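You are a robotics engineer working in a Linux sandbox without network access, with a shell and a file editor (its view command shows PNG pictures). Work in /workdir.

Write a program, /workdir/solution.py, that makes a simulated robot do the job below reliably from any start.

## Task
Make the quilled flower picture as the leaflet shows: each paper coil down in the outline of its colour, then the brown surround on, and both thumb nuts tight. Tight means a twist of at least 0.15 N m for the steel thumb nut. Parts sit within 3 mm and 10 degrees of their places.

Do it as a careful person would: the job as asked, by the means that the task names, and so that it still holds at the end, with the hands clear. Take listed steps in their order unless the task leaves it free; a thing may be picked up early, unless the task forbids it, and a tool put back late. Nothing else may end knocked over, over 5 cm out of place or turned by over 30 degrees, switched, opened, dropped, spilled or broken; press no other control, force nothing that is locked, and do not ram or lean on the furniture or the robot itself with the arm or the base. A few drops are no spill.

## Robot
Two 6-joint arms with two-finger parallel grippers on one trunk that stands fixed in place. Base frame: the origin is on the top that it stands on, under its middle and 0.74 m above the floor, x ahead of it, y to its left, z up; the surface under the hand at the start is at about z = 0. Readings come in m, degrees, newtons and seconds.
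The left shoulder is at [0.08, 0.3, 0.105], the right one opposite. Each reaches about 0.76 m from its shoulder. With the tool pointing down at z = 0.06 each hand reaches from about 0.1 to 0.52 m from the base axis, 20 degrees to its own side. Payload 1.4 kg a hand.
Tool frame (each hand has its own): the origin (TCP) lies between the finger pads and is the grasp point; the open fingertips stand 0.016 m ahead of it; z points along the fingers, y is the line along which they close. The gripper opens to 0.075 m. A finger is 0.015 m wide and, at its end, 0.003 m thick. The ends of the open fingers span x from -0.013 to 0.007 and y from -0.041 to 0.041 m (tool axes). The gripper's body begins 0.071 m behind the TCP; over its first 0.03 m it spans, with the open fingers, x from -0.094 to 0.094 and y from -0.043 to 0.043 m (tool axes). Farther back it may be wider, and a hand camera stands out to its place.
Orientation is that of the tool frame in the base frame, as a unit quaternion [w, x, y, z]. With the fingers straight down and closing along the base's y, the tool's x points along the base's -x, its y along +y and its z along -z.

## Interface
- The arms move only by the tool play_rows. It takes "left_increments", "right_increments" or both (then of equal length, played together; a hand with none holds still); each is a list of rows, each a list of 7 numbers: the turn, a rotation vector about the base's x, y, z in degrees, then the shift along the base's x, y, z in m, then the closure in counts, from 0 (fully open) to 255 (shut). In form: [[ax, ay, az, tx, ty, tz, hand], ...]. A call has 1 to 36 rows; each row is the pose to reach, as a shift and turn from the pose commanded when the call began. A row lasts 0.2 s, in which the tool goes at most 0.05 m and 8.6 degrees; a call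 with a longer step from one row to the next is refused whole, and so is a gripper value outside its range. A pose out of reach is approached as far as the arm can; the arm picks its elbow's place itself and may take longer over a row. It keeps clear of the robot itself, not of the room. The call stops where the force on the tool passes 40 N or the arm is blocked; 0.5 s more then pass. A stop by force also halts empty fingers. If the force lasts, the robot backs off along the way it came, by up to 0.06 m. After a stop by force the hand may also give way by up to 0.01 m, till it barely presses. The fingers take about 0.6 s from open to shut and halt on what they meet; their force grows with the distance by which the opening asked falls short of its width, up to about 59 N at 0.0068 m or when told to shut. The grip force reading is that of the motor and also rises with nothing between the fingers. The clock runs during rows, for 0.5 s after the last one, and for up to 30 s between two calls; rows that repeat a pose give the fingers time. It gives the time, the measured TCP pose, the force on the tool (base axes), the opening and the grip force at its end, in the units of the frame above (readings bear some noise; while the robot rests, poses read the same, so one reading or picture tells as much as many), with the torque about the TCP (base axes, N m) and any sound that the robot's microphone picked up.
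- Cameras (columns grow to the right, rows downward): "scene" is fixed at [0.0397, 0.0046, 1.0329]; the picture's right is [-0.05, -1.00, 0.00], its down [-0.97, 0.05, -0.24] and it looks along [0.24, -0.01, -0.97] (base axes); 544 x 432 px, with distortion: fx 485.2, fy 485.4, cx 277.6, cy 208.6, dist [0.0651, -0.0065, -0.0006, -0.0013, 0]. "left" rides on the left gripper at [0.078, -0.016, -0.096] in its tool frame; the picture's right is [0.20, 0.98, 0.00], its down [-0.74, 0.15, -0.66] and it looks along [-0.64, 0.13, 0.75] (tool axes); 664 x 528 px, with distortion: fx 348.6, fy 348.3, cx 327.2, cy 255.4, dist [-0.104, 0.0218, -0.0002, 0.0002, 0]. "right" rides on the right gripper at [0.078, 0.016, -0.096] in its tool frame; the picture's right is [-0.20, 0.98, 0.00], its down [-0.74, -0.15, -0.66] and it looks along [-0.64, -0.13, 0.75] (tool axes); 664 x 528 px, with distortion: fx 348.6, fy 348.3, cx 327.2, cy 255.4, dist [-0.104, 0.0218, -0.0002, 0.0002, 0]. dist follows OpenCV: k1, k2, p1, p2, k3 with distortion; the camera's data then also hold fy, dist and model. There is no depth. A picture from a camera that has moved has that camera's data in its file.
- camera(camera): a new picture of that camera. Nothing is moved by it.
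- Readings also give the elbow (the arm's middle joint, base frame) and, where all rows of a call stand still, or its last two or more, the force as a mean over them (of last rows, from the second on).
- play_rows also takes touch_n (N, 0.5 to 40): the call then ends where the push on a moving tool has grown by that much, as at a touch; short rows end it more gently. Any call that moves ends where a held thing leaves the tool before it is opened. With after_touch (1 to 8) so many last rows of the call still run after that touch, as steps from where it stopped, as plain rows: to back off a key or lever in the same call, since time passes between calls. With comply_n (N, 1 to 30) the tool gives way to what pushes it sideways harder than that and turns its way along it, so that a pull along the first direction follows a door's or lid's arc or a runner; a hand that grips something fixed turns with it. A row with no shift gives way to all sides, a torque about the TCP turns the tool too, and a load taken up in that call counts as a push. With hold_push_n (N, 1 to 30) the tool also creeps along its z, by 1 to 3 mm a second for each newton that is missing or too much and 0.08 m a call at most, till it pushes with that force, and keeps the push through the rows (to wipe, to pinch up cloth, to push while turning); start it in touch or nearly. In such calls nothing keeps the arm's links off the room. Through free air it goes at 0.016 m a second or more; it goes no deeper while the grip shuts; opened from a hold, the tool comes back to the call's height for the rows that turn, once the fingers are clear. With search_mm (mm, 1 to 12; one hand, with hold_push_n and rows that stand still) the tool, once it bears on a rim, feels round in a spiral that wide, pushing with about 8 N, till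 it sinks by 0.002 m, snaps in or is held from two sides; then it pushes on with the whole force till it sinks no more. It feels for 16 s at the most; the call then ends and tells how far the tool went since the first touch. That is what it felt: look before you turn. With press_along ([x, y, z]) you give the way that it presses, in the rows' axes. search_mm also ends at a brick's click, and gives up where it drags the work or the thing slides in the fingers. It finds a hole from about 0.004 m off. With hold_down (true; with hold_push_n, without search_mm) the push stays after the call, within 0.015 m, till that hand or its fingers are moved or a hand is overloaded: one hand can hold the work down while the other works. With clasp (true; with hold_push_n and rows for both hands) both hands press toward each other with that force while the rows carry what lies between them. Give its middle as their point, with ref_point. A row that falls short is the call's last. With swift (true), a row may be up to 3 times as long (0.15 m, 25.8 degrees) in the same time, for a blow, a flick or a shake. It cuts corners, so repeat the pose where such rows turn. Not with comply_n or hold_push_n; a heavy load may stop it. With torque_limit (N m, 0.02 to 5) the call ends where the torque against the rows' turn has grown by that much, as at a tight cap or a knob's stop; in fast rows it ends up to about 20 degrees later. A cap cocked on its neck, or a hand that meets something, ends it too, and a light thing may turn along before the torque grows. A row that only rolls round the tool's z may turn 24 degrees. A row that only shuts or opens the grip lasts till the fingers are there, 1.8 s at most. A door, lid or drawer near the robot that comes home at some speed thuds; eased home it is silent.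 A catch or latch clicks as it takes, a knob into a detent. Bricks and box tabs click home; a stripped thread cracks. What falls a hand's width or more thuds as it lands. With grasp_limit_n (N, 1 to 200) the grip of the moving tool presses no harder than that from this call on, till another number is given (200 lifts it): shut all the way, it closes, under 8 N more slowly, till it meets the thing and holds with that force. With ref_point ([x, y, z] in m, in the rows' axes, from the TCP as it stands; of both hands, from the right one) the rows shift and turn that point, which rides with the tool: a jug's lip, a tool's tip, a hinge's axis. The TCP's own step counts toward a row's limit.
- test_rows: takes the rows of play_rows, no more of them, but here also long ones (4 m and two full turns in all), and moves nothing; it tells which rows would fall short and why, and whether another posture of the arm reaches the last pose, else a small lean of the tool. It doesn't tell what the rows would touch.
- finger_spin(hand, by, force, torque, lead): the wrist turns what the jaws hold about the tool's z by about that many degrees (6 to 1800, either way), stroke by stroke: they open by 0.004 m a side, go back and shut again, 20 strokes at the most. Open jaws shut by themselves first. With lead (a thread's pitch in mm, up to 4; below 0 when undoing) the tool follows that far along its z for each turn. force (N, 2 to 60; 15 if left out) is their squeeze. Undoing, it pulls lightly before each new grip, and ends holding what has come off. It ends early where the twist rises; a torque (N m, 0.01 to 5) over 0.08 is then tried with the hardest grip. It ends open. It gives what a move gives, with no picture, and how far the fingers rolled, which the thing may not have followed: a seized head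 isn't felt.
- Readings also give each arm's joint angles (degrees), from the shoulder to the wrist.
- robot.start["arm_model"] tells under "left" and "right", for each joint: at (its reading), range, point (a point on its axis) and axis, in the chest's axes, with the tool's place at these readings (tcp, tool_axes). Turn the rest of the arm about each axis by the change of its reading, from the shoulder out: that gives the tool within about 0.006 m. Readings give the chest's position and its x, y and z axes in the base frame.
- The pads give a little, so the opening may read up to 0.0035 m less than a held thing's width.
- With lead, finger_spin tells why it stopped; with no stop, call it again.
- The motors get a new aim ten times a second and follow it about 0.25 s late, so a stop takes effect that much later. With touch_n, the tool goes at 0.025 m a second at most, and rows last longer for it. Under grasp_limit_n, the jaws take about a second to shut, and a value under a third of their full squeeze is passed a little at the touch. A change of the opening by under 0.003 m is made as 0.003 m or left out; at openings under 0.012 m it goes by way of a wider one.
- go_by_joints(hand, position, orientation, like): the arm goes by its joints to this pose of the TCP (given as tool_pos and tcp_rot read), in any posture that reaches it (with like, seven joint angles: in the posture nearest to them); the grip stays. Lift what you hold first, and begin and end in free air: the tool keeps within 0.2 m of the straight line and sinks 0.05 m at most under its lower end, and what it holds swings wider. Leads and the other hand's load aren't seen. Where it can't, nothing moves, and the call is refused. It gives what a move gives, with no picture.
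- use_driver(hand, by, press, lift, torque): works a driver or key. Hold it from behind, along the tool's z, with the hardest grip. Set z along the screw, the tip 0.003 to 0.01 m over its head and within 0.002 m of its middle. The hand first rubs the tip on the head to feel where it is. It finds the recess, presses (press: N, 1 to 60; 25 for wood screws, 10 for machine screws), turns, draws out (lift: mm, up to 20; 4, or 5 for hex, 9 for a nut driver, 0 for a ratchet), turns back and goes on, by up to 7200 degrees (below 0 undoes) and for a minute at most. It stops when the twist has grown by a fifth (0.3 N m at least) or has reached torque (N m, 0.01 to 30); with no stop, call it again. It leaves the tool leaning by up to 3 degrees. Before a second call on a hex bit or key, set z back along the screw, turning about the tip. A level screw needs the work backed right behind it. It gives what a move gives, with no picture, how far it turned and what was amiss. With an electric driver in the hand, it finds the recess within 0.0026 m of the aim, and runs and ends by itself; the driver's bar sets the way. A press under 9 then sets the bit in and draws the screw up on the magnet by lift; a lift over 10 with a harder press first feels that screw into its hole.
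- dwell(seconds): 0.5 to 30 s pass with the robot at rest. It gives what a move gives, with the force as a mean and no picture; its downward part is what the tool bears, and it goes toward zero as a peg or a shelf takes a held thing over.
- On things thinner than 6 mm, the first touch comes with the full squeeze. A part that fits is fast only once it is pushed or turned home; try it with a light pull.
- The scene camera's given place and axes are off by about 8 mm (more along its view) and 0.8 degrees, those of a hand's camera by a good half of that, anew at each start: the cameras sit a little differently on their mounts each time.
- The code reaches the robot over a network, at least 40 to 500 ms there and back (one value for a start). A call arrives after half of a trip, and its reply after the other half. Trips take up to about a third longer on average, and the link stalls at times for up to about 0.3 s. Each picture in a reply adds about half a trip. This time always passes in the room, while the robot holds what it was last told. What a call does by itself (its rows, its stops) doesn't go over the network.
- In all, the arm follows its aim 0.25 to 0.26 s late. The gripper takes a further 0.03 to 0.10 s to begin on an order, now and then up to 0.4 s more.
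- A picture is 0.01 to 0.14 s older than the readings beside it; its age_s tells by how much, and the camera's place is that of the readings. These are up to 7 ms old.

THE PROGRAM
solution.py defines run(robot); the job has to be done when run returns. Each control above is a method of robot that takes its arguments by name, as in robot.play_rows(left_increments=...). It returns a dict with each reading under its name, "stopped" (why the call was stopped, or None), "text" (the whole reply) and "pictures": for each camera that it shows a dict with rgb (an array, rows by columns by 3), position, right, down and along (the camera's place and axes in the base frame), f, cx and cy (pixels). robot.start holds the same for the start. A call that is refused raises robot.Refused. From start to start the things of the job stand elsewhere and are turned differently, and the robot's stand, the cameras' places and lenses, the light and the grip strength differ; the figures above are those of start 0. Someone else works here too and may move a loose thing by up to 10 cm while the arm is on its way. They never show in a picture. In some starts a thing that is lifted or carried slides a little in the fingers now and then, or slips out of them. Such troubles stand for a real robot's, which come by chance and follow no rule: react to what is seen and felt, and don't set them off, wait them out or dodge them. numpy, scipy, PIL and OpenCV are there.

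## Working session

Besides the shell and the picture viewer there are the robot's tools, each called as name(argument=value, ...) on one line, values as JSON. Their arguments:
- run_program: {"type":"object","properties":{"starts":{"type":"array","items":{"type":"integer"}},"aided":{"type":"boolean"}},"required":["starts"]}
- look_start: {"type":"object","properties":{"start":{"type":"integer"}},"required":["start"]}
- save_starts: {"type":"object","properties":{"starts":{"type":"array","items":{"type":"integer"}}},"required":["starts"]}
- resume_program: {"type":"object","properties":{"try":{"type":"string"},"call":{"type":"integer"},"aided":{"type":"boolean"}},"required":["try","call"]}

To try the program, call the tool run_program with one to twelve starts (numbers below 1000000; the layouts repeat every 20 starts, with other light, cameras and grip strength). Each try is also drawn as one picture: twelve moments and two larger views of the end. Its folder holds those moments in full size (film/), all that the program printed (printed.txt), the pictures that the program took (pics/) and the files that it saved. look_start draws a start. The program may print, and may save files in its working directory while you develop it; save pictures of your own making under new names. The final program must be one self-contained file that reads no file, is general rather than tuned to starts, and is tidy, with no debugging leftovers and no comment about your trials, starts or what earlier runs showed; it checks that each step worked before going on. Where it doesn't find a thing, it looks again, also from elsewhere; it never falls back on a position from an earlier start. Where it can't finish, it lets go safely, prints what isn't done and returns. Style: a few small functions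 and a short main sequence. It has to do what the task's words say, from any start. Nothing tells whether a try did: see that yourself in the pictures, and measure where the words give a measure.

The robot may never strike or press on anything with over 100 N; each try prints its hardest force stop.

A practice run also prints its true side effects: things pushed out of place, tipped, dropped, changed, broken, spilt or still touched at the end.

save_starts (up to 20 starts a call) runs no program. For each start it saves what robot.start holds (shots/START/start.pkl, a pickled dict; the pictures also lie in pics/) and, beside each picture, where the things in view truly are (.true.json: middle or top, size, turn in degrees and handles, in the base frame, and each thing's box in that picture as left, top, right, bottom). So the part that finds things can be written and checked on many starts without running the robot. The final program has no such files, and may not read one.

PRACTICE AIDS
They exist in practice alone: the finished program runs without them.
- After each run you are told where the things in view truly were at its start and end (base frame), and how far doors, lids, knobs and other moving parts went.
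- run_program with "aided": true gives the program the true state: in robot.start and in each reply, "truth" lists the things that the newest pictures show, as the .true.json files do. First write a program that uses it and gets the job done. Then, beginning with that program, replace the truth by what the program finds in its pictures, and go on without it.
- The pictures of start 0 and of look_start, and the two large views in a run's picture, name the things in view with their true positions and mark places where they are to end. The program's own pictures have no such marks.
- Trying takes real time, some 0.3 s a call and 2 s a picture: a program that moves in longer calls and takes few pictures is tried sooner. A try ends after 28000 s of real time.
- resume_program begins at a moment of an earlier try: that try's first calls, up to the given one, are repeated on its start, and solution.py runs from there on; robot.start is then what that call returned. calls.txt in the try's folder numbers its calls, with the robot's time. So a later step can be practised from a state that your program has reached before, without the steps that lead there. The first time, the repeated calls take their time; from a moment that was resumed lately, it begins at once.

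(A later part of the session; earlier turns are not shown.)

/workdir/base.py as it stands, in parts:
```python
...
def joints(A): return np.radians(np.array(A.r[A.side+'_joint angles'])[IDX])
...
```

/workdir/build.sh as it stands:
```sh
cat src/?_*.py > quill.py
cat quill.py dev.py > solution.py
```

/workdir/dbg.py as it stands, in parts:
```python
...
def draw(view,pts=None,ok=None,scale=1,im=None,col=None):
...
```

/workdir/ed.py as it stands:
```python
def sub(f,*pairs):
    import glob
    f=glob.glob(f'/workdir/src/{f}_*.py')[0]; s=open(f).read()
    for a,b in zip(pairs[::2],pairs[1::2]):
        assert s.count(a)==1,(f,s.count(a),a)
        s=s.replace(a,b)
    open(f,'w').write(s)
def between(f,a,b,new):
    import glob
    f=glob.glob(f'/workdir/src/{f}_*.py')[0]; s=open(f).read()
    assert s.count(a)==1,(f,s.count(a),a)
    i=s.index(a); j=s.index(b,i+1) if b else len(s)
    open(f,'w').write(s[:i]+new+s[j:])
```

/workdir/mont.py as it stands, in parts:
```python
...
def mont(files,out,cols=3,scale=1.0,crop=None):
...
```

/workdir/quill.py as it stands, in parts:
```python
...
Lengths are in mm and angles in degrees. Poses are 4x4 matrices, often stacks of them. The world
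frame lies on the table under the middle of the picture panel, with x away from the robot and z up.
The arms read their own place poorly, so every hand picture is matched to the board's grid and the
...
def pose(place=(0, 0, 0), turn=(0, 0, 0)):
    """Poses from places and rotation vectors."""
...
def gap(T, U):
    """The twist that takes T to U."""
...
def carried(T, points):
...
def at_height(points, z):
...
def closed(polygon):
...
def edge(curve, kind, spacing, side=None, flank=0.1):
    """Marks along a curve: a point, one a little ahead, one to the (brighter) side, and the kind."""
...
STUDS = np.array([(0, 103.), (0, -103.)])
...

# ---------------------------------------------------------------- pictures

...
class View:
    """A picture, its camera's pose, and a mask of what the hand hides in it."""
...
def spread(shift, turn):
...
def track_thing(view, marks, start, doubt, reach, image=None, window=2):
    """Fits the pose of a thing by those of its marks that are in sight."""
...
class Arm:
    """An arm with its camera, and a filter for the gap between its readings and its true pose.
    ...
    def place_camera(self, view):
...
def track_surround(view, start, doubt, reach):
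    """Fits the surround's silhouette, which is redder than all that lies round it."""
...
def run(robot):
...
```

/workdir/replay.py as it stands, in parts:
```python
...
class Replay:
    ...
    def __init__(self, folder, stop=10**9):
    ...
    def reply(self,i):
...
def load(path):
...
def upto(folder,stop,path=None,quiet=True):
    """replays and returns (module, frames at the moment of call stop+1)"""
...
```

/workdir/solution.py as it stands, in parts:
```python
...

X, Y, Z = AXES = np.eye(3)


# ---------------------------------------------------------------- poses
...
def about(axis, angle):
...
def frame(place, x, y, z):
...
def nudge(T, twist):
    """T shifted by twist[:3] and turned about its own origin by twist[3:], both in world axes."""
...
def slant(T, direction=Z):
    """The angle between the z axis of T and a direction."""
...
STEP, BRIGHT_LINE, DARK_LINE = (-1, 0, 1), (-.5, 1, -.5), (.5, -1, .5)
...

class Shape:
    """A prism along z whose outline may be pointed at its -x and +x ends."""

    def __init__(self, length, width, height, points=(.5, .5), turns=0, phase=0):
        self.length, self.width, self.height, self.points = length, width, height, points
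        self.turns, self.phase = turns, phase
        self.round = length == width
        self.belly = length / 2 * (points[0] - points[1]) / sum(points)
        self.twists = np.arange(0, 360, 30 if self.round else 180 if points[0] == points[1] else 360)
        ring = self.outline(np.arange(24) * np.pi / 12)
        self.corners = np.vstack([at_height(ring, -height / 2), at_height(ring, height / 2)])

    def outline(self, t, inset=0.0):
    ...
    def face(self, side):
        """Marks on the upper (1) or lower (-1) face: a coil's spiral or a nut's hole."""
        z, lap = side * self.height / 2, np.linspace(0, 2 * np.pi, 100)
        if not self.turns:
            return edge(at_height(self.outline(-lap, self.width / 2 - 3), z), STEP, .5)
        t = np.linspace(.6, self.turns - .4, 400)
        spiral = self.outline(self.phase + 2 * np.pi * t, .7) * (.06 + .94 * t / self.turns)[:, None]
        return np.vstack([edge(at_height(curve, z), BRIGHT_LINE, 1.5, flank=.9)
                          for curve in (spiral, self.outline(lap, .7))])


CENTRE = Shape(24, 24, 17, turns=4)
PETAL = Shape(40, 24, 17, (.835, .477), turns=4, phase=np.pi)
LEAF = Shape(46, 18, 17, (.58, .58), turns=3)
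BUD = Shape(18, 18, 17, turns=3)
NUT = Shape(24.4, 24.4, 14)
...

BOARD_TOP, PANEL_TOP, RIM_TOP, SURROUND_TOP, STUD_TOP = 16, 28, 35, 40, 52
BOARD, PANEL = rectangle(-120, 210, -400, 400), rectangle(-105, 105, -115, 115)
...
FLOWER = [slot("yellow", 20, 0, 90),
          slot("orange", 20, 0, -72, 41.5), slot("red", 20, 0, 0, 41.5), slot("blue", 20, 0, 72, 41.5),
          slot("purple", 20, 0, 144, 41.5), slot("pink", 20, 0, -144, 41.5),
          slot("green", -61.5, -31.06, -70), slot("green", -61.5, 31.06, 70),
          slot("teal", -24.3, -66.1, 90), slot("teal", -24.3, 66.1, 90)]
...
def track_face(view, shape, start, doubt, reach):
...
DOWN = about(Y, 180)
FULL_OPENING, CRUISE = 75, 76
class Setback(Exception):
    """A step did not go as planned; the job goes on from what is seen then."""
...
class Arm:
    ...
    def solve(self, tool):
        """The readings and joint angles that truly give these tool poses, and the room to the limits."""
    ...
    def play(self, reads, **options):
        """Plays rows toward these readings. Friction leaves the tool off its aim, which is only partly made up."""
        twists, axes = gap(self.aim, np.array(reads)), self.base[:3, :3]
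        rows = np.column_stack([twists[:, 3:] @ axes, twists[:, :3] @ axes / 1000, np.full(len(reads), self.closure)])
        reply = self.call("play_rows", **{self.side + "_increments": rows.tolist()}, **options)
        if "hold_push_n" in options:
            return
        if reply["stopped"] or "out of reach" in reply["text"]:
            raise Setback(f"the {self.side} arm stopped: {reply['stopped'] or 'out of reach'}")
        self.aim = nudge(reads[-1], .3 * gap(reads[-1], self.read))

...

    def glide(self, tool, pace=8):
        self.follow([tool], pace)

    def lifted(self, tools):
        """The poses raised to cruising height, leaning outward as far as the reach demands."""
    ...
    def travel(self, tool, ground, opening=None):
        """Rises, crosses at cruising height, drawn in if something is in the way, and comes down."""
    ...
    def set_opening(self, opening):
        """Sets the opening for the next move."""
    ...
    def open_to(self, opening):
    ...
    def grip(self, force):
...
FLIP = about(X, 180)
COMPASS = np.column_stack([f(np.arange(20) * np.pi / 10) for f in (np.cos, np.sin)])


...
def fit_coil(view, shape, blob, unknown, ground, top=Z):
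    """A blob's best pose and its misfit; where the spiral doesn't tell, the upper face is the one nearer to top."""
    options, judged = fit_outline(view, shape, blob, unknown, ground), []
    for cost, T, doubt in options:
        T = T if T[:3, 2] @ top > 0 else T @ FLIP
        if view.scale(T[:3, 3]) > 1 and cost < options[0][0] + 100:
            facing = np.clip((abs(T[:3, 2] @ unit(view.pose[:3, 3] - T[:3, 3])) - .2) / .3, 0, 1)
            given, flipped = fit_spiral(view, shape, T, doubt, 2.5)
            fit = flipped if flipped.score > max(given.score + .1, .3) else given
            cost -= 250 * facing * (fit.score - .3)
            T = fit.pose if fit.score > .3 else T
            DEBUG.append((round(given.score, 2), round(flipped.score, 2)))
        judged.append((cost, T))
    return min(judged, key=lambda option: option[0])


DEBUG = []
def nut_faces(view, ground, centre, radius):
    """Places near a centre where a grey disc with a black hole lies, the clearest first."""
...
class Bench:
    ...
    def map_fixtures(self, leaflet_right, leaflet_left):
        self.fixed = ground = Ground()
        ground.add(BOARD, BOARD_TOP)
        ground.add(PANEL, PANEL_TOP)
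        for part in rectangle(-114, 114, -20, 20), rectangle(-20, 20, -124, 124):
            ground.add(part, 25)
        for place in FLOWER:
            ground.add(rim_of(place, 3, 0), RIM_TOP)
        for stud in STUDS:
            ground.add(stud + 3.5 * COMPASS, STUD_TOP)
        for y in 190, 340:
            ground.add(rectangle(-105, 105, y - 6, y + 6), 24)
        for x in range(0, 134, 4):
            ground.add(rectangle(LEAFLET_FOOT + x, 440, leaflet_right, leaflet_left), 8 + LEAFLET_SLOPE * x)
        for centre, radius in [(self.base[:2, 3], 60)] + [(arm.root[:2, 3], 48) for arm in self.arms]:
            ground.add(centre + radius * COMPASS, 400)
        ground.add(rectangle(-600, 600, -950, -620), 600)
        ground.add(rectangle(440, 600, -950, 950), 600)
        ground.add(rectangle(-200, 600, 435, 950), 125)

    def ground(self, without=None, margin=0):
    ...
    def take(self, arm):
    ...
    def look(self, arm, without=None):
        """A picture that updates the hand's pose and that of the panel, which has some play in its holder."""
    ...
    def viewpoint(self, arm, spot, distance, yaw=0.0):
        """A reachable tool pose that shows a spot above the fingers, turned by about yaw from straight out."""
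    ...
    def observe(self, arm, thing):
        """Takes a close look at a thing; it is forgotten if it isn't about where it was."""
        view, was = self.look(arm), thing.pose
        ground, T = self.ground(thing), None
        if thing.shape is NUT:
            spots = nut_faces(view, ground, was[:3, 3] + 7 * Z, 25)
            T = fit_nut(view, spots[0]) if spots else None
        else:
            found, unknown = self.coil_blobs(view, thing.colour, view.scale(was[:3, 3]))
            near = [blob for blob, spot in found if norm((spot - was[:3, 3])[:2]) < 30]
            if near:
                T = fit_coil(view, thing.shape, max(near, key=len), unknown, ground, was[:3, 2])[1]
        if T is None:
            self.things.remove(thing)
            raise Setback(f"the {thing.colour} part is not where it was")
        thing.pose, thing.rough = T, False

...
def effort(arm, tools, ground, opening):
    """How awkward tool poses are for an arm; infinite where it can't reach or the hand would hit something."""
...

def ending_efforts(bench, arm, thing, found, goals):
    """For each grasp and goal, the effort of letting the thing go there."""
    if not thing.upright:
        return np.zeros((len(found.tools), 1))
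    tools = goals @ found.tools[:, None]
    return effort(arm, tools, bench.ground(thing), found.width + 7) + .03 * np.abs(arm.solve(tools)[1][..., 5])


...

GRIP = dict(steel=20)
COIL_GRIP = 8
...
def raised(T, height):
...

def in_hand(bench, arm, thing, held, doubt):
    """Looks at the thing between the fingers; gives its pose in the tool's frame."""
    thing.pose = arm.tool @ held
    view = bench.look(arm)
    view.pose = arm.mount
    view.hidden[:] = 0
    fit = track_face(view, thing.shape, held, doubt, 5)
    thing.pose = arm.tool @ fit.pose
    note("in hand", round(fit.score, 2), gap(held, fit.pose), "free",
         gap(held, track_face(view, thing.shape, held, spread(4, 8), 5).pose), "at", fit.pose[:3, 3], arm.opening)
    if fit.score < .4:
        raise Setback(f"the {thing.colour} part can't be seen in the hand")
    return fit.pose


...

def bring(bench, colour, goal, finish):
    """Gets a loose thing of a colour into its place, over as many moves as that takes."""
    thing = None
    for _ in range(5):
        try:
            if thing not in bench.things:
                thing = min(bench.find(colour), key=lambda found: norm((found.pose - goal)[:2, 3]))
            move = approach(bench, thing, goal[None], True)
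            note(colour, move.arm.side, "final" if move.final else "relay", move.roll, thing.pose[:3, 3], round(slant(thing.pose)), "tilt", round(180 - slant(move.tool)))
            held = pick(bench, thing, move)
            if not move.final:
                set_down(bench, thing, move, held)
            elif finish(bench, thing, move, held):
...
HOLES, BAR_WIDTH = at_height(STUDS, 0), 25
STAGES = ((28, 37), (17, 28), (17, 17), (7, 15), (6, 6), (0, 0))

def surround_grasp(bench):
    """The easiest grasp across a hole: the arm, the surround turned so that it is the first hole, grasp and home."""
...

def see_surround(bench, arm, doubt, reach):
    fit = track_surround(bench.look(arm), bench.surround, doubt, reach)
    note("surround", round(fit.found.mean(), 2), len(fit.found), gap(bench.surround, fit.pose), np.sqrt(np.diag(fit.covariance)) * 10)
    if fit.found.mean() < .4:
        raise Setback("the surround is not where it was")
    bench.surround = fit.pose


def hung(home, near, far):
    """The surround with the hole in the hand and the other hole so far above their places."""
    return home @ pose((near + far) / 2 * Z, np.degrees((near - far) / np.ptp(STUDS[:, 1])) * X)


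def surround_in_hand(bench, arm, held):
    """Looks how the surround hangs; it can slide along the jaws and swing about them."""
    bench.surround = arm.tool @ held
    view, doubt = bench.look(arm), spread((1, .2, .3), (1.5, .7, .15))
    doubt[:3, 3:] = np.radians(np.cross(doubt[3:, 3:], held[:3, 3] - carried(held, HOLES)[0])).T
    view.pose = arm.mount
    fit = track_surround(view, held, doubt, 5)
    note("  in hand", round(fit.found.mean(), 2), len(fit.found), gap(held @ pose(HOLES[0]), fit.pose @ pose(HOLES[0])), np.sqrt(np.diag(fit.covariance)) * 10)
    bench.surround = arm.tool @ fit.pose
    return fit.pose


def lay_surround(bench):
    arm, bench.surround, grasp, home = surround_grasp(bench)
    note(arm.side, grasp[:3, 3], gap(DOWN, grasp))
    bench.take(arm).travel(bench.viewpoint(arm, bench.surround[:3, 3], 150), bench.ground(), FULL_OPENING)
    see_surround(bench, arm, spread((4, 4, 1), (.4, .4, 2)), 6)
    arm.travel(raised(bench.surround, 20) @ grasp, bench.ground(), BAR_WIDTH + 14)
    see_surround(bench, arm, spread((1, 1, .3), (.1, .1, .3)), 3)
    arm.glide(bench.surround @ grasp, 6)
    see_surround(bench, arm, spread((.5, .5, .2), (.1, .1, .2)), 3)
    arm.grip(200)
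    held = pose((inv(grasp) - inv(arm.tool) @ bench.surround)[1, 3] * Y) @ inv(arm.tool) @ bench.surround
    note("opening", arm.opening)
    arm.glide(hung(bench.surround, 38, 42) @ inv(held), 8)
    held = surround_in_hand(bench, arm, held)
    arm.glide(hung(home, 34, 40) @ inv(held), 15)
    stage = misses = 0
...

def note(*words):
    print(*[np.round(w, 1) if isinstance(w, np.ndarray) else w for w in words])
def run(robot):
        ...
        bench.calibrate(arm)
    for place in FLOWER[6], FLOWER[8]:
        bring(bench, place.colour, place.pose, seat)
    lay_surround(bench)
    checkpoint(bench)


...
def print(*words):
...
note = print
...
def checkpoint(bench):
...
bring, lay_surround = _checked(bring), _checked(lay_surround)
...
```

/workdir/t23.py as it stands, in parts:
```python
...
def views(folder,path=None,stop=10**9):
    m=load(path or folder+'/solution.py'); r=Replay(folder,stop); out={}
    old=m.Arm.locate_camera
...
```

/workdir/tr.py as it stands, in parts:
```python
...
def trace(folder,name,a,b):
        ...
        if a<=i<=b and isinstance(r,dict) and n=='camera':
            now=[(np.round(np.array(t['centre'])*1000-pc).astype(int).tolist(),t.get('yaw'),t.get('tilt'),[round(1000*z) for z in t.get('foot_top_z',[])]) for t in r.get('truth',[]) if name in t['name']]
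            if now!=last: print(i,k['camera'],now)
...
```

```bash
cd /workdir && python tr.py runs/011_start7 surround 85 166 | cut -c1-100; sed -n 24,36p runs/011_start7/printed.txt | cut -c1-170; python tr.py runs/011_start2 surround 85 166 | cut -c1-100;  python tr.py runs/011_start4 surround 80 166 | cut -c1-100; python show.py runs/011_start7 119,131,137,166 2 .9
```

```text
85 left [([0, 265, 30], -90.0, 0, [24, 36])]
88 left [([1, 263, 66], -90.0, 0, [59, 72])]
90 left [([-1, -3, 71], -90.0, 2, [61, 81])]
92 left [([-2, 1, 64], -90.0, 2, [53, 75])]
95 left [([-1, 1, 64], -90.0, 2, [53, 76])]
98 left [([0, 0, 65], -90.0, 2, [54, 76])]
101 left [([1, 1, 65], -90.0, 2, [54, 76])]
104 left [([2, 2, 65], -90.0, 2, [53, 76])]
107 left [([2, 3, 64], -90.0, 3, [52, 76])]
110 left [([1, 3, 64], -90.0, 3, [52, 76])]
113 left [([2, 1, 65], -90.0, 2, [53, 78])]
116 left [([0, 1, 64], -90.0, 3, [52, 76])]
125 left [([0, 1, 64], -90.0, 2, [52, 76])]
128 left [([1, 1, 65], -90.0, 2, [53, 77])]
131 left [([1, 1, 55], -90.0, 2, [44, 67])]
134 left [([1, 1, 49], -90.0, 1, [41, 57])]
137 left [([1, 1, 48], -90.0, 1, [38, 57])]
140 left [([0, 1, 49], -90.0, 2, [38, 60])]
143 left [([0, 1, 48], -90.0, 2, [38, 59])]
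146 left [([0, 1, 47], -90.0, 1, [39, 54])]
149 left [([0, 1, 48], -90.0, 1, [39, 58])]
152 left [([-1, 1, 49], -90.0, 2, [39, 58])]
153 scene [([-1, 1, 48], -90.0, 1, [39, 58])]
158 left [([-2, 1, 46], -90.0, 0, [39, 53])]
161 left [([-2, 1, 47], -90.0, 1, [40, 54])]
166 left [([-1, 0, 34], -90.0, 0, [28, 40])]
[72] in hand 0.68 [ 0.2 -0.  -0.2 -0.1  0.3  0.4] free [ 1.6 -0.1 -1.6 -0.4  2.7 -0.3] at [-2.1  0.4 15.8] 17.0
[72]   off [-0.9  0.9  8.5 -0.2  0.5 -0. ] [0.5, 0.1, -0.3]
[74] in hand 0.69 [ 0.2 -0.  -0.1 -0.   0.3  0.2] free [ 1.7 -0.2 -1.7 -0.3  3.3  0.6] at [-1.9  0.4 15.6] 17.0
[74]   off [-1.  -0.   8.6 -0.1  0.6 -0. ] [-0.4, 0.9, -0.3]
[76] in hand 0.7 [ 0.1 -0.  -0.1 -0.   0.3  0.3] free [ 1.1  0.  -1.  -1.5  2.8  3.2] at [-1.8  0.4 15.5] 17.0
[76]   off [-0.3 -0.   2.   0.1  0.3 -0. ] [2.4, -1.1, 3.1]
[79]   seated 0.74 [-0.1 -0.1 -0.1 -0.   0.2  1.9] [-0.2  0.6 -1.4  3.6  4.1  1.8]
[79] left [  0.  103.   12.7] [  0.  103.   12.7   0.    0.  180. ]
[81] surround 0.7 385 [ 0.  -1.   0.6  0.5  1.1  0.7] [1.  1.2 1.2 0.9 0.8 0.7]
[83] surround 0.44 277 [ 0.5  1.1 -0.5 -0.5 -0.  -0.4] [2.3 0.7 1.5 0.4 0.9 0.5]
[85] surround 0.43 254 [ 0.  -0.3  0.4 -0.2 -0.  -0.3] [0.9 0.5 1.1 0.3 0.7 0.3]
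[86] opening 23.3
[88]   in hand 0.69 202 [ 1.1  0.9  0.1  0.2 -0.4  0.2] [2.6 0.5 1.3 0.4 1.  0.6]
87 left [([3, 266, 67], -90.0, 1, [60, 75])]
89 left [([4, 2, 65], -90.0, 1, [57, 74])]
91 left [([-1, 2, 63], -90.0, 2, [53, 73])]
94 left [([1, 0, 64], -90.0, 2, [52, 75])]
97 left [([0, 0, 54], -90.0, 3, [42, 67])]
100 left [([0, 1, 58], -90.0, 5, [41, 75])]
103 left [([1, 1, 54], -90.0, 7, [34, 74])]
106 left [([0, 1, 51], -90.0, 8, [29, 74])]
109 left [([-1, 1, 49], -90.0, 8, [28, 70])]
112 left [([-1, 0, 46], -90.0, 6, [28, 65])]
81 left [([0, 265, 30], -90.0, 0, [24, 36])]
84 left [([0, 266, 65], -90.0, 1, [58, 73])]
86 left [([7, 2, 70], -89.0, 2, [59, 81])]
88 left [([11, -1, 63], -89.0, 5, [47, 79])]
91 left [([11, 0, 63], -89.0, 5, [46, 79])]
94 left [([10, 1, 65], -89.0, 4, [50, 80])]
97 left [([1, 0, 69], -89.0, 4, [52, 86])]
100 left [([-4, -1, 69], -90.0, 3, [56, 83])]
103 left [([-2, -2, 63], -90.0, 3, [49, 76])]
106 left [([-3, -3, 59], -90.0, 1, [51, 67])]
109 left [([-2, -3, 59], -90.0, 1, [50, 67])]
112 left [([-3, -2, 64], -90.0, 4, [49, 80])]
115 left [([-3, -2, 62], -90.0, 3, [49, 76])]
```

View /workdir/v/a.png

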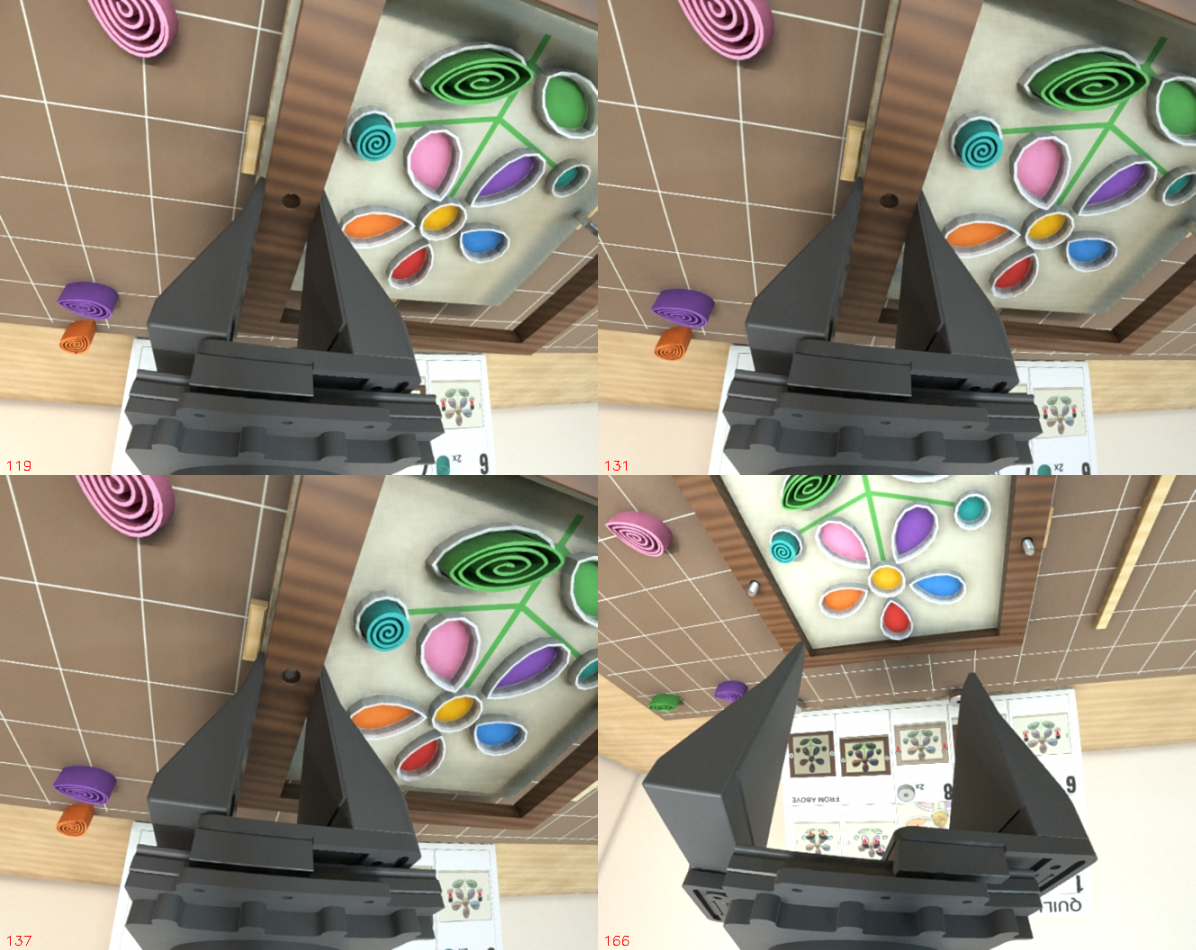

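```bash
cd /workdir && cat > t39.py <<'EOF'
from t23 import *
import quill as q, pickle, os
from numpy.linalg import inv
np.set_printoptions(suppress=True,linewidth=200,precision=1)
if not os.path.exists('v/held.pkl'):
    out=[]
    for s in 2,4,7,10:
        folder=f'runs/011_start{s}'; m=load(folder+'/solution.py'); r=Replay(folder); import io,contextlib
        old=m.surround_in_hand; first=[]
        pc=np.array([t for t in r.entries[0][2]['truth'] if t['name']=='picture panel'][0]['centre'])*1000; pc[2]=0
        def sih(bench,arm,held):
            first.append(held); res=old(bench,arm,held); t=[t for t in r.entries[r.i][2]['truth'] if 'surround' in t['name']][0]
            out.append((s,r.i,list(r.reply(r.i)['pictures'].values())[0],arm.tool,arm.mount,arm.opening,arm.tint,first[0],np.array(t['centre'])*1000-pc,np.array(t['foot_top_z'])*1000)); return res
        m.surround_in_hand=sih
        try:
            with contextlib.redirect_stdout(io.StringIO()): m.run(r)
        except Done: pass
    pickle.dump(out,open('v/held.pkl','wb'))
lap=np.linspace(0,2*np.pi,100)
HOLE=q.edge(q.at_height(q.STUDS[0]+3.8*np.c_[np.cos(lap),-np.sin(lap)],6),q.STEP,.6)
corners=np.vstack([q.at_height(q.PANEL,z) for z in (6,-6)]); ims=[]; last=None
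for s,i,pic,tool,mount,opening,tint,held0,c,ft in pickle.load(open('v/held.pkl','rb')):
    if s!=last: held=held0; n=0
    last=s; n+=1
    if n>12: continue
    v=q.View(pic,tint)
    class A: pass
    a=A(); a.mount=mount; a.opening=opening; a.tool=np.eye(4); q.Arm.place_camera(a,v)
    h=q.track_thing(v,HOLE,held,q.spread((2,1,0),0),5)
    doubt=q.spread(0,(1.5,1,.15)); doubt[:3,3:]=np.radians(np.cross(doubt[3:,3:],h.pose[:3,3]-q.carried(h.pose,np.array([[0,103,6.]]))[0])).T
    f=q.track_surround(v,h.pose,doubt,4); held=f.pose; W=tool@held; z=q.carried(W,corners)[:,2]
    print(s,i,'hole %.2f'%h.score,q.gap(held0@q.pose((0,103,0)),held@q.pose((0,103,0))),'found %.2f'%f.found.mean(),len(f.found),'centre err',W[:3,3]-c,'foot/top err',np.array([z.min(),z.max()])-ft)
    if n in(2,6):
        pts=np.vstack([q.edge(q.closed(q.at_height(P,z)),q.STEP,6)[:,0] for P in (q.PANEL,q.WINDOW) for z in (6,-6)]+[HOLE[::4,0]])
        ims.append(draw(v,q.carried(f.pose,pts),scale=1)[:430])
mont(ims[:6],'v/a.png',2,1)
EOF
python t39.py
```

```text
2 87 hole 0.98 [ 2.1 -0.1 -0.   0.4 -0.6  0.2] found 0.56 134 centre err [-2.6  1.   3.1] foot/top err [3.  2.2]
2 89 hole 0.96 [ 2.2 -0.1 -0.   0.3 -0.3 -0. ] found 0.61 132 centre err [-1.7  0.3  3. ] foot/top err [1.3 3.8]
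2 91 hole 0.98 [ 2.1 -0.1 -0.  -0.  -0.5 -0.1] found 0.61 134 centre err [-1.7 -0.2  1.6] foot/top err [2.1 1.2]
2 94 hole 0.97 [ 2.1 -0.1 -0.   0.4 -0.3 -0.1] found 0.53 133 centre err [-2.4 -0.1  2.3] foot/top err [2.9 2.6]
2 97 hole 0.93 [ 2.3 -0.2 -0.   0.1 -0.5 -0.3] found 0.44 133 centre err [-1.5  0.4  2.5] foot/top err [2.5 1.5]
2 100 hole 0.90 [ 2.3 -0.2 -0.   0.1 -0.5 -0.3] found 0.63 133 centre err [-1.7 -0.1  2.3] foot/top err [1.9 2.7]
2 103 hole 0.18 [-2.8  0.6  0.   0.3  1.   0.6] found 0.48 133 centre err [1.1 0.9 2.3] foot/top err [-1.9  6.4]
2 106 hole 0.01 [-6.5 -1.3  0.   0.9  2.5  1.9] found 0.39 137 centre err [ 3.1 -0.6  4. ] foot/top err [-3.3 10.2]
2 109 hole 0.26 [-4.4 -7.6  0.1  1.   3.8  2.3] found 0.29 151 centre err [ 0.1 -6.9  5.6] foot/top err [-1.6 12.9]
2 112 hole 0.44 [-2.6 -6.2  0.1  0.7  5.7  2.8] found 0.31 151 centre err [-3.2 -4.9  7. ] foot/top err [-2.  14.9]
4 84 hole 0.99 [ 0.9  0.1  0.   0.2 -0.3 -0.1] found 0.67 141 centre err [-1.4  0.3  1.6] foot/top err [0.9 1.4]
4 86 hole 0.98 [ 1.   0.1 -0.   0.2  0.1 -0.2] found 0.79 140 centre err [-1.5 -0.2  0.9] foot/top err [0.6 1.2]
4 88 hole 0.97 [ 1.   0.1 -0.   0.5  0.2 -0.3] found 0.63 141 centre err [-0.8  0.5  1.8] foot/top err [1.  2.5]
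4 91 hole 0.97 [ 1.   0.1 -0.   0.2  0.2 -0.3] found 0.74 140 centre err [-1.3  0.2  0.7] foot/top err [1.  1.5]
4 94 hole 0.97 [ 1.   0.1 -0.  -0.2 -0.3 -0.1] found 0.63 141 centre err [-0.9  0.6  0.5] foot/top err [ 1.5 -0.5]
4 97 hole 0.98 [ 1.   0.1 -0.   0.2  0.2 -0.3] found 0.69 140 centre err [-1.4  0.2  1.2] foot/top err [0.3 2.2]
4 100 hole 0.98 [ 1.1  0.  -0.   0.5  0.6 -0.4] found 0.71 141 centre err [-0.6  0.1  1.8] foot/top err [-0.7  3.3]
4 103 hole 0.99 [ 1.   0.1 -0.  -0.   0.  -0.3] found 0.70 141 centre err [-1.5 -0.3  0.4] foot/top err [1.3 0.5]
4 106 hole 0.99 [ 1.   0.1 -0.  -0.3 -0.2 -0.7] found 0.60 141 centre err [-0.1  0.4  0.5] foot/top err [ 1.6 -0.7]
4 109 hole 0.99 [ 1.   0.1  0.  -7.2 -0.8  0.1] found 0.46 140 centre err [ -2.6   1.1 -12.6] foot/top err [-23.7  -0.5]
4 112 hole 0.98 [  0.8   1.   -0.  -10.8  -2.4   0.7] found 0.35 151 centre err [ -1.9   1.5 -18.5] foot/top err [-31.2  -6.9]
4 115 hole 0.98 [  0.6   1.2  -0.  -12.   -2.9   0.4] found 0.19 158 centre err [ -1.2   2.1 -20.2] foot/top err [-39.3  -2.1]
7 88 hole 0.99 [ 2.9  0.3  0.   0.1 -0.5  0.5] found 0.61 194 centre err [-1.   0.6  0.7] foot/top err [0.  2.4]
7 90 hole 0.96 [ 2.9  0.3  0.   0.2 -0.8  0.4] found 0.53 197 centre err [-0.5 -0.2  0.7] foot/top err [0.7 0.7]
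7 92 hole 0.97 [ 2.8  0.2  0.   0.3 -0.9  0.5] found 0.61 197 centre err [-1.   0.   0.6] foot/top err [0.5 0.7]
7 95 hole 0.96 [ 2.9  0.3  0.   0.2 -0.9  0.5] found 0.57 197 centre err [-0.9 -0.6  1. ] foot/top err [0.8 0.2]
7 98 hole 0.97 [ 2.8  0.2  0.   0.3 -1.   0.6] found 0.59 197 centre err [-0.5 -0.6  0.6] foot/top err [0.5 0.8]
7 101 hole 0.97 [ 2.8  0.3  0.   0.2 -0.9  0.4] found 0.55 197 centre err [-0.8 -0.4  0.8] foot/top err [0.3 1.3]
7 104 hole 0.97 [ 2.8  0.2  0.   0.2 -0.9  0.5] found 0.50 197 centre err [-0.5 -0.5  0.5] foot/top err [1.1 0.9]
7 107 hole 0.97 [ 2.8  0.3  0.   0.2 -1.   0.4] found 0.53 197 centre err [-1.3 -0.4  0.7] foot/top err [0.6 0.9]
7 110 hole 0.97 [ 2.8  0.2  0.   0.2 -1.   0.4] found 0.54 196 centre err [-0.6 -0.6  0.7] foot/top err [0.5 0.8]
7 113 hole 0.97 [ 2.8  0.2  0.   0.1 -0.9  0.3] found 0.58 196 centre err [-0.7 -0.7  1.2] foot/top err [1.  0.4]
7 116 hole 0.97 [ 2.8  0.2  0.   0.2 -1.   0.3] found 0.51 196 centre err [-0.8  0.1  1.1] foot/top err [0.8 1.4]
7 119 hole 0.97 [ 2.8  0.2  0.   0.2 -1.   0.3] found 0.53 196 centre err [-1.   0.2  1. ] foot/top err [0.7 1.4]
10 80 hole 0.99 [0.  0.  0.  0.4 0.3 0.1] found 0.69 136 centre err [-1.4  1.1  2.2] foot/top err [0.7 2.8]
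10 82 hole 0.98 [ 0.   0.1  0.   0.1  0.3 -0.1] found 0.71 137 centre err [-1.1 -0.2  1.7] foot/top err [0.9 2.6]
10 84 hole 0.99 [0.  0.1 0.  0.2 0.2 0. ] found 0.65 136 centre err [-1.8  0.1  1.1] foot/top err [1.3 2. ]
10 87 hole 0.99 [ 0.   0.1  0.   0.1  0.2 -0. ] found 0.71 137 centre err [-1.2 -0.3  1.4] foot/top err [1.3 1.5]
10 90 hole 0.98 [ 0.1  0.   0.   0.2  0.5 -0.1] found 0.71 137 centre err [-1.7 -0.1  1.7] foot/top err [1.7 1.7]
10 93 hole 0.98 [ 0.   0.1 -0.   0.1  0.2  0. ] found 0.72 135 centre err [-1.5 -0.1  1.6] foot/top err [1.  1.1]
10 96 hole 0.98 [ 0.   0.1 -0.   0.   0.2 -0. ] found 0.66 137 centre err [-1.5 -0.1  1.5] foot/top err [1. 1.]
10 99 hole 0.98 [ 0.   0.1 -0.   0.1  0.2 -0. ] found 0.73 137 centre err [-1.6 -0.1  1.5] foot/top err [1.1 1. ]
10 102 hole 0.98 [ 0.   0.1 -0.   0.   0.2 -0. ] found 0.74 137 centre err [-2.1 -0.   1.1] foot/top err [0.9 1.2]
10 105 hole 0.98 [ 0.   0.1 -0.   0.1  0.3 -0. ] found 0.72 137 centre err [-1.5  0.2  1.2] foot/top err [1.6 0.7]
10 108 hole 0.98 [ 0.   0.1 -0.   0.   0.3 -0. ] found 0.72 137 centre err [-1.5  0.3  1.2] foot/top err [1.6 0.7]
10 111 hole 0.98 [ 0.   0.  -0.   0.   0.3 -0. ] found 0.76 137 centre err [-1.6  0.3  1.2] foot/top err [1.6 0.7]
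```

```bash
cd /workdir && python - <<'EOF'
import pickle
for s in 2,3,6,7:
    L=pickle.load(open(f'runs/009_start{s}/log.pkl','rb')); prev=None
    for i,(n,k,r) in enumerate(L):
        if n=='finger_spin':
            side=k['hand']; print(s,i,k['by'],side,'before',prev[side+'_joint angles'],prev[side+'_tool_pos'])
            print('    ',r if isinstance(r,str) else (r[side+'_joint angles'],r[side+'_tool_pos'],r[side+'_grip_width'],{a:b for a,b in r.items() if not a.startswith(('left','right','chest','truth','text','pict'))}))
        if isinstance(r,dict) and 'time' in r: prev=r
EOF
```

```text
3 103 360 left before [31.4, 24.4, 0.0, 89.4, 68.8, 89.2, -2.5] [0.3353, 0.1317, 0.0633]
     ([36.3, 14.2, 0.0, 103.6, 70.2, 90.2, -100.5], [0.3313, 0.1552, 0.061], 0.0, {'stopped': 'the grip shut on nothing', 'time': 206.5, 'fingers rolled': 100.0, 'strokes': 2})
3 105 1800 left before [36.3, 14.2, 0.0, 103.6, 70.2, 90.2, -100.5] [0.3313, 0.1552, 0.061]
     ([36.3, 14.2, 0.0, 103.6, 70.2, 90.2, -100.5], [0.3313, 0.1552, 0.061], 0.0, {'stopped': 'the jaws are shut, and hold nothing', 'time': 209.4, 'fingers rolled': 0.0, 'strokes': 0})
3 107 1800 left before [36.3, 14.2, 0.0, 103.6, 70.2, 90.2, -100.5] [0.3313, 0.1552, 0.061]
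     ([36.3, 14.2, 0.0, 103.6, 70.2, 90.2, -100.5], [0.3313, 0.1552, 0.061], 0.0, {'stopped': 'the jaws are shut, and hold nothing', 'time': 212.3, 'fingers rolled': 0.0, 'strokes': 0})
3 187 360 right before [40.3, 31.9, 0.0, 77.9, 71.6, 88.8, -2.4] [0.3337, -0.0652, 0.0633]
     ([33.1, 18.4, 0.0, 97.6, 65.7, 87.5, 111.5], [0.3338, -0.0635, 0.0632], 0.0243, {'stopped': 'the arm has no room for the strokes', 'time': 355.0, 'fingers rolled': 103.0, 'strokes': 5})
3 189 1800 right before [33.1, 18.4, 0.0, 97.6, 65.7, 87.5, 111.5] [0.3338, -0.0635, 0.0632]
     ([32.6, 16.6, 0.0, 99.9, 64.7, 87.1, 117.4], [0.3351, -0.0673, 0.064], 0.0237, {'stopped': 'the arm has no room for the strokes', 'time': 381.6, 'fingers rolled': 3.0, 'strokes': 3})
3 191 1800 right before [32.6, 16.6, 0.0, 99.9, 64.7, 87.1, 117.4] [0.3351, -0.0673, 0.064]
     ([32.0, 16.2, 0.0, 100.2, 65.0, 87.1, 117.5], [0.3355, -0.0722, 0.0643], 0.0237, {'stopped': 'the arm has no room for the strokes', 'time': 407.3, 'fingers rolled': 3.0, 'strokes': 3})
6 143 360 left before [30.7, 25.1, 0.0, 89.2, 70.4, 87.4, -5.6] [0.3305, 0.1358, 0.062]
     ([35.3, 14.9, 0.0, 103.5, 66.7, 88.5, -95.4], [0.3395, 0.1502, 0.0554], 0.0, {'stopped': 'the grip shut on nothing', 'time': 315.7, 'fingers rolled': 90.0, 'strokes': 2})
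6 145 1800 left before [35.3, 14.9, 0.0, 103.5, 66.7, 88.5, -95.4] [0.3395, 0.1502, 0.0554]
     ([35.3, 14.9, 0.0, 103.5, 66.7, 88.5, -95.4], [0.3394, 0.1502, 0.0554], 0.0, {'stopped': 'the jaws are shut, and hold nothing', 'time': 318.9, 'fingers rolled': 0.0, 'strokes': 0})
6 147 1800 left before [35.3, 14.9, 0.0, 103.5, 66.7, 88.5, -95.4] [0.3394, 0.1502, 0.0554]
     ([35.3, 14.9, 0.0, 103.5, 66.7, 88.5, -95.4], [0.3394, 0.1502, 0.0554], 0.0, {'stopped': 'the jaws are shut, and hold nothing', 'time': 322.1, 'fingers rolled': 0.0, 'strokes': 0})
6 173 360 right before [40.8, 32.3, 0.0, 76.7, 71.6, 89.5, 2.6] [0.3342, -0.0582, 0.0651]
     ([33.7, 17.1, 0.0, 98.8, 64.8, 89.0, 117.6], [0.3379, -0.065, 0.0645], 0.0244, {'stopped': 'the arm has no room for the strokes', 'time': 400.2, 'fingers rolled': 103.0, 'strokes': 5})
6 175 1800 right before [33.7, 17.1, 0.0, 98.8, 64.8, 89.0, 117.6] [0.3379, -0.065, 0.0645]
     ([32.2, 16.5, 0.0, 99.8, 64.4, 88.0, 117.6], [0.3396, -0.0709, 0.0644], 0.0231, {'stopped': 'the arm has no room for the strokes', 'time': 424.7, 'fingers rolled': 3.0, 'strokes': 3})
6 177 1800 right before [32.2, 16.5, 0.0, 99.8, 64.4, 88.0, 117.6] [0.3396, -0.0709, 0.0644]
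     ([31.6, 16.4, 0.0, 100.7, 64.7, 89.2, 117.5], [0.3388, -0.0801, 0.0596], 0.0, {'stopped': 'the grip shut on nothing', 'time': 465.4, 'fingers rolled': 2.0, 'strokes': 2})
```

```bash
cd /workdir && cat > e3.py <<'EOF'
from ed import *
sub('a','''    def __init__(self, length, width, height, points=(.5, .5), turns=0, phase=0):
        self.length, self.width, self.height, self.points = length, width, height, points
        self.turns, self.phase = turns, phase
''','''    def __init__(self, length, width, height, points=(.5, .5), turns=0, phase=0, inset=.55):
        self.length, self.width, self.height, self.points = length, width, height, points
        self.turns, self.phase, self.inset = turns, phase, inset
''',
'turns=4, phase=np.pi)','turns=4, phase=np.pi, inset=.85)','(.58, .58), turns=3)','(.58, .58), turns=3, inset=.4)')
between('a','        z, lap = side * self.height / 2','CENTRE = Shape(','''        if not self.turns:
            return hole_marks((0, 0), 3, side * self.height / 2)
        t = np.linspace(.6, self.turns - .4, 400)
        spiral = self.outline(self.phase + 2 * np.pi * t, self.inset) * (.06 + .94 * t / self.turns)[:, None]
        return edge(at_height(spiral, side * self.height / 2), BRIGHT_LINE, self.width / 20, flank=.9)


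''')
sub('a','''class Shape:''','''def hole_marks(centre, radius, z):
    return edge(closed(at_height(centre + radius * COMPASS[::-1], z)), STEP, .5)


class Shape:''','''X, Y, Z = AXES = np.eye(3)
''','''X, Y, Z = AXES = np.eye(3)
COMPASS = np.column_stack([f(np.arange(20) * np.pi / 10) for f in (np.cos, np.sin)])
''')
sub('d','''COMPASS = np.column_stack([f(np.arange(20) * np.pi / 10) for f in (np.cos, np.sin)])
''','','''            DEBUG.append((round(given.score, 2), round(flipped.score, 2)))
''','','DEBUG = []\n','')
between('c','        if "hold_push_n" in options:','    def glide(','''        if reply["stopped"] and "torque_limit" in options:
            note("   stop", reply["stopped"])
            return False
        if reply["stopped"] or "out of reach" in reply["text"]:
            raise Setback(f"the {self.side} arm stopped: {reply['stopped'] or 'out of reach'}")
        self.aim = nudge(reads[-1], .3 * np.clip(gap(reads[-1], self.read), -2, 2))
        return True

    def follow(self, path, pace):
        """Goes through tool poses in straight legs of at most pace mm a row."""
        rows, self.parked = [self.aim], False
        for read, step in zip(self.solve(np.array(path))[0], np.broadcast_to(pace, len(path))):
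            twist = gap(rows[-1], read)
            count = int(max(norm(twist[:3]) / step, norm(twist[3:]) / 7.5)) + 1
            rows.extend(nudge(rows[-1], np.outer(np.arange(1, count + 1) / count, twist)))
        for part in np.array_split(np.array(rows[1:] + rows[-1:]), (len(rows) + 22) // 23):
            self.play(part)

''')
sub('f','''    tools = goals @ found.tools[:, None]
''','''    if thing.shape is NUT:
        tools = stroke(arm, goals[0, :3, 3], inv(found.tools[0])[:3, 3])
        return np.full((len(found.tools), 1), effort(arm, tools, bench.ground(thing), found.width + 7).max())
    tools = goals @ found.tools[:, None]
''','''def ending_efforts(''','''def stroke(arm, nut, held):
    """Upright tool poses that turn a nut clockwise over the wrist's range; held is its place in the tool."""
    out = nut - arm.root[:3, 3]
    yaws = np.degrees(np.arctan2(out[1], out[0])) + np.linspace(80, -80, 23)
    return pose(nut, np.outer(yaws, Z)) @ DOWN @ pose(-held)


def ending_efforts(''')
between('g','def in_hand(','def bring(','''def in_hand(bench, arm, thing, held, slide):
    """Looks at the thing between the fingers; gives its pose in the tool's frame."""
    thing.pose = arm.tool @ held
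    view = bench.look(arm)
    view.pose, view.hidden[:] = arm.mount, 0
    fit = track_face(view, thing.shape, held, spread((slide, slide / 2, 0), (0, 0, 3 * slide)), 5)
    free = track_face(view, thing.shape, held, spread((3, .5, 3), (1, 8, 5)), 5)
    thing.pose = arm.tool @ fit.pose
    note("in hand", round(fit.score, 2), gap(held, fit.pose), "free", round(free.score, 2), gap(fit.pose, free.pose), "at", fit.pose[:3, 3], arm.opening)
    if fit.score < .4:
        raise Setback(f"the {thing.colour} part can't be seen in the hand")
    return fit.pose


def aim(thing, goal):
    """The goal, turned like the thing if that is round."""
    return goal @ about(Z, gap(goal, thing.pose)[5]) if thing.shape.round else goal


def seat(bench, thing, move, held):
    arm = move.arm
    held = in_hand(bench, arm, thing, held, 1.5)
    goal = move.release
    arm.travel(raised(goal, 22) @ inv(held), bench.ground(thing))
    for height in 13, 9, 8.5, 0, None:
        held = in_hand(bench, arm, thing, held, .7)
        goal = aim(thing, goal)
        note("  off", gap(bench.panel @ goal, thing.pose), arm.reply[arm.side + "_ft_force"])
        if height is not None:
            arm.glide(raised(bench.panel @ goal, height) @ inv(held), 4)
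    arm.open_to(move.width + 7)
    arm.glide(arm.lifted(raised(arm.tool, 25)[None])[0])
    view = bench.look(arm)
    goal = bench.panel @ goal
    fit = track_face(view, thing.shape, goal, spread((2, 2, 0), (0, 0, 8)), 5)
    note("  seated", round(fit.score, 2), gap(goal, fit.pose), gap(goal, track_face(view, thing.shape, goal, spread(4, 10), 5).pose))
    thing.pose = fit.pose
    return True


''')
between('g','def see_surround(','def note(','''def see_surround(bench, arm, doubt, reach):
    """Fits the surround; where it lies about flat on its battens, it is taken to lie exactly so."""
    view = bench.look(arm)
    fit = track_surround(view, bench.surround, doubt, reach)
    if abs(fit.pose[2, 3] - BATTEN_TOP - 6) < 3.5 and slant(fit.pose) < 2.5:
        x, y = fit.pose[:2, 3]
        flat = pose((x, y, BATTEN_TOP + 6), np.degrees(np.arctan2(fit.pose[1, 0], fit.pose[0, 0])) * Z)
        fit = track_surround(view, flat, spread((1, 1, 0), (0, 0, .5)), 2)
    note("surround", round(fit.found.mean(), 2), len(fit.found), gap(bench.surround, fit.pose), np.sqrt(np.diag(fit.covariance)) * 10)
    if fit.found.mean() < .3:
        raise Setback("the surround is not where it was")
    bench.surround = fit.pose


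def hung(home, near, far):
    """The surround with the hole in the hand and the other hole so far above their places."""
    return home @ pose((near + far) / 2 * Z, np.degrees((near - far) / np.ptp(STUDS[:, 1])) * X)


def surround_in_hand(bench, arm, held):
    """Looks how the surround hangs; it can slide along the jaws and swing about them."""
    bench.surround = arm.tool @ held
    view = bench.look(arm)
    view.pose = arm.mount
    hole = track_thing(view, hole_marks(STUDS[0], 3.8, 6), held, spread((1.5, .5, 0), 0), 4)
    note("  hole", round(hole.score, 2), gap(held, hole.pose)[:2])
    held, doubt = hole.pose if hole.score > .7 else held, spread(0, (1, 1, .1))
    doubt[:3, 3:] = np.radians(np.cross(doubt[3:, 3:], held[:3, 3] - carried(held, HOLES + 6 * Z)[0])).T
    fit = track_surround(view, held, doubt, 3)
    note("  in hand", round(fit.found.mean(), 2), len(fit.found), gap(held, fit.pose)[3:])
    bench.surround = arm.tool @ fit.pose
    return fit.pose


def lay_surround(bench):
    arm, bench.surround, grasp, home = surround_grasp(bench)
    note(arm.side, grasp[:3, 3], gap(DOWN, grasp))
    bench.take(arm).travel(bench.viewpoint(arm, bench.surround[:3, 3], 150), bench.ground(), FULL_OPENING)
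    see_surround(bench, arm, spread((4, 4, 1), (.4, .4, 2)), 6)
    arm.travel(raised(bench.surround, 20) @ grasp, bench.ground(), BAR_WIDTH + 14)
    bench.look(arm)
    arm.glide(bench.surround @ grasp, 6)
    arm.glide(bench.surround @ grasp, 6)
    bench.look(arm)
    arm.grip(200)
    held = inv(arm.tool) @ bench.surround
    held = nudge(held, [0, -carried(held, HOLES)[0, 1], 0, 0, 0, 0])
    note("opening", arm.opening)
    arm.glide(hung(bench.surround, 38, 42) @ inv(held), 8)
    held = surround_in_hand(bench, arm, held)
    arm.glide(hung(home, 34, 40) @ inv(held), 15)
    stage = misses = 0
    held = surround_in_hand(bench, arm, held)
    for _ in range(30):
        goal = hung(bench.panel @ home, *STAGES[stage])
        arm.glide(goal @ inv(held), 4)
        held = surround_in_hand(bench, arm, held)
        off = carried(bench.surround, HOLES) - carried(hung(bench.panel @ home, *STAGES[stage]), HOLES)
        note("stage", stage, misses, off[0], off[1], arm.reply[arm.side + "_ft_force"], gap(pose(), bench.panel)[[0, 1, 5]])
        if off[:, 2].max() > 3:
            stage, misses = max(stage - 1, 0), misses + 1
        elif stage not in (0, 3) or np.abs(off[:, :2]).max() < .7:
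            stage += 1
            if stage == len(STAGES):
                break
    arm.open_to(BAR_WIDTH + 8)
    arm.glide(raised(arm.tool, 45))
    arm.travel(bench.viewpoint(arm, home[:3, 3], 150), bench.ground(), FULL_OPENING)
    bench.surround = bench.panel @ home
    see_surround(bench, arm, spread((2, 2, 6), (2, 1, 1)), 8)
    note("  laid", gap(bench.panel @ home, bench.surround))


# ---------------------------------------------------------------- the nuts

def screw_on(bench, thing, move, held):
    arm, top = move.arm, move.release[:3, 3]
    held = in_hand(bench, arm, thing, held, 1.5)

    def over(height):
        return stroke(arm, carried(bench.panel, top[None])[0] + height * Z, held[:3, 3])

    arm.travel(over(10)[0], bench.ground(thing))
    held = in_hand(bench, arm, thing, held, .7)
    height = 2.5
    for _ in range(12):
        arm.glide(over(height)[0], 4)
        held = in_hand(bench, arm, thing, held, .7)
        off = gap(over(height)[0], arm.tool)
        note("  off", height, off, arm.reply[arm.side + "_ft_force"])
        if height < 0 and off[2] < 3.5:
            break
        height = -7 if height > 0 and norm(off[:2]) < .7 else 2.5
    height = -7
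    for count in range(20):
        free = arm.play(arm.solve(over(height)[1:])[0], torque_limit=.3)
        note("  turned", count, arm.joints[5], gap(over(height)[-1], arm.tool), arm.reply[arm.side + "_ft_force"], arm.reply[arm.side + "_ft_torque"], arm.opening)
        arm.open_to(move.width + 8)
        if not free:
            break
        arm.follow(over(height)[:1 + np.abs(gap(over(height), arm.tool)[:, 5]).argmin()][::-1], 8)
        thing.pose = pose(carried(bench.panel, top[None])[0] + height * Z)
        view = bench.look(arm)
        fit = track_face(view, NUT, thing.pose, spread((.2, .2, 3), 0), 5)
        note("  nut", round(fit.score, 2), fit.pose[:3, 3], gap(over(height)[0], arm.tool), gap(pose(), bench.panel)[[0, 1, 5]])
        height = np.clip(fit.pose[2, 3] - top[2] - 1, -12, -7)
        arm.grip(30)
    arm.set_opening(40)
    arm.glide(raised(arm.tool, 30))
    bench.look(arm)
    return True


''')
sub('g','STAGES = ((28, 37), (17, 28), (17, 17), (7, 15), (6, 6), (0, 0))','STAGES = ((27, 34), (18, 28), (16, 16), (14.5, 14.5), (8, 8), (1, 1))',
'GRIP = dict(steel=20)','GRIP = dict(steel=40)',
'''    for place in FLOWER[6], FLOWER[8]:
        bring(bench, place.colour, place.pose, seat)
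    lay_surround(bench)
    checkpoint(bench)
''','''    for place in FLOWER[8:9]:
        bring(bench, place.colour, place.pose, seat)
    lay_surround(bench)
    bench.fixed.map[bench.fixed.map == STUD_TOP] = SURROUND_TOP
    for stud in STUDS[:1]:
        bring(bench, "steel", pose(np.r_[stud, STUD_TOP + NUT.height / 2]), screw_on)
''')
sub('a',"BOARD_TOP, PANEL_TOP, RIM_TOP, SURROUND_TOP, STUD_TOP = 16, 28, 35, 40, 52","BOARD_TOP, BATTEN_TOP, PANEL_TOP, RIM_TOP, SURROUND_TOP, STUD_TOP = 16, 24, 28, 35, 40, 52")
sub('e',"y + 6), 24)","y + 6), BATTEN_TOP)")
EOF
python e3.py; sh build.sh; python -c "
from replay import *
m,f=upto('runs/011_start2',36,'solution.py',quiet=False)" | tail
```

```text
[4] surround [ 0.4 -0.2  0.7  0.7  0.3  0.2]
DIVERGED at 11 play_rows camera
[10] cpu 2 robot time 25.0
```

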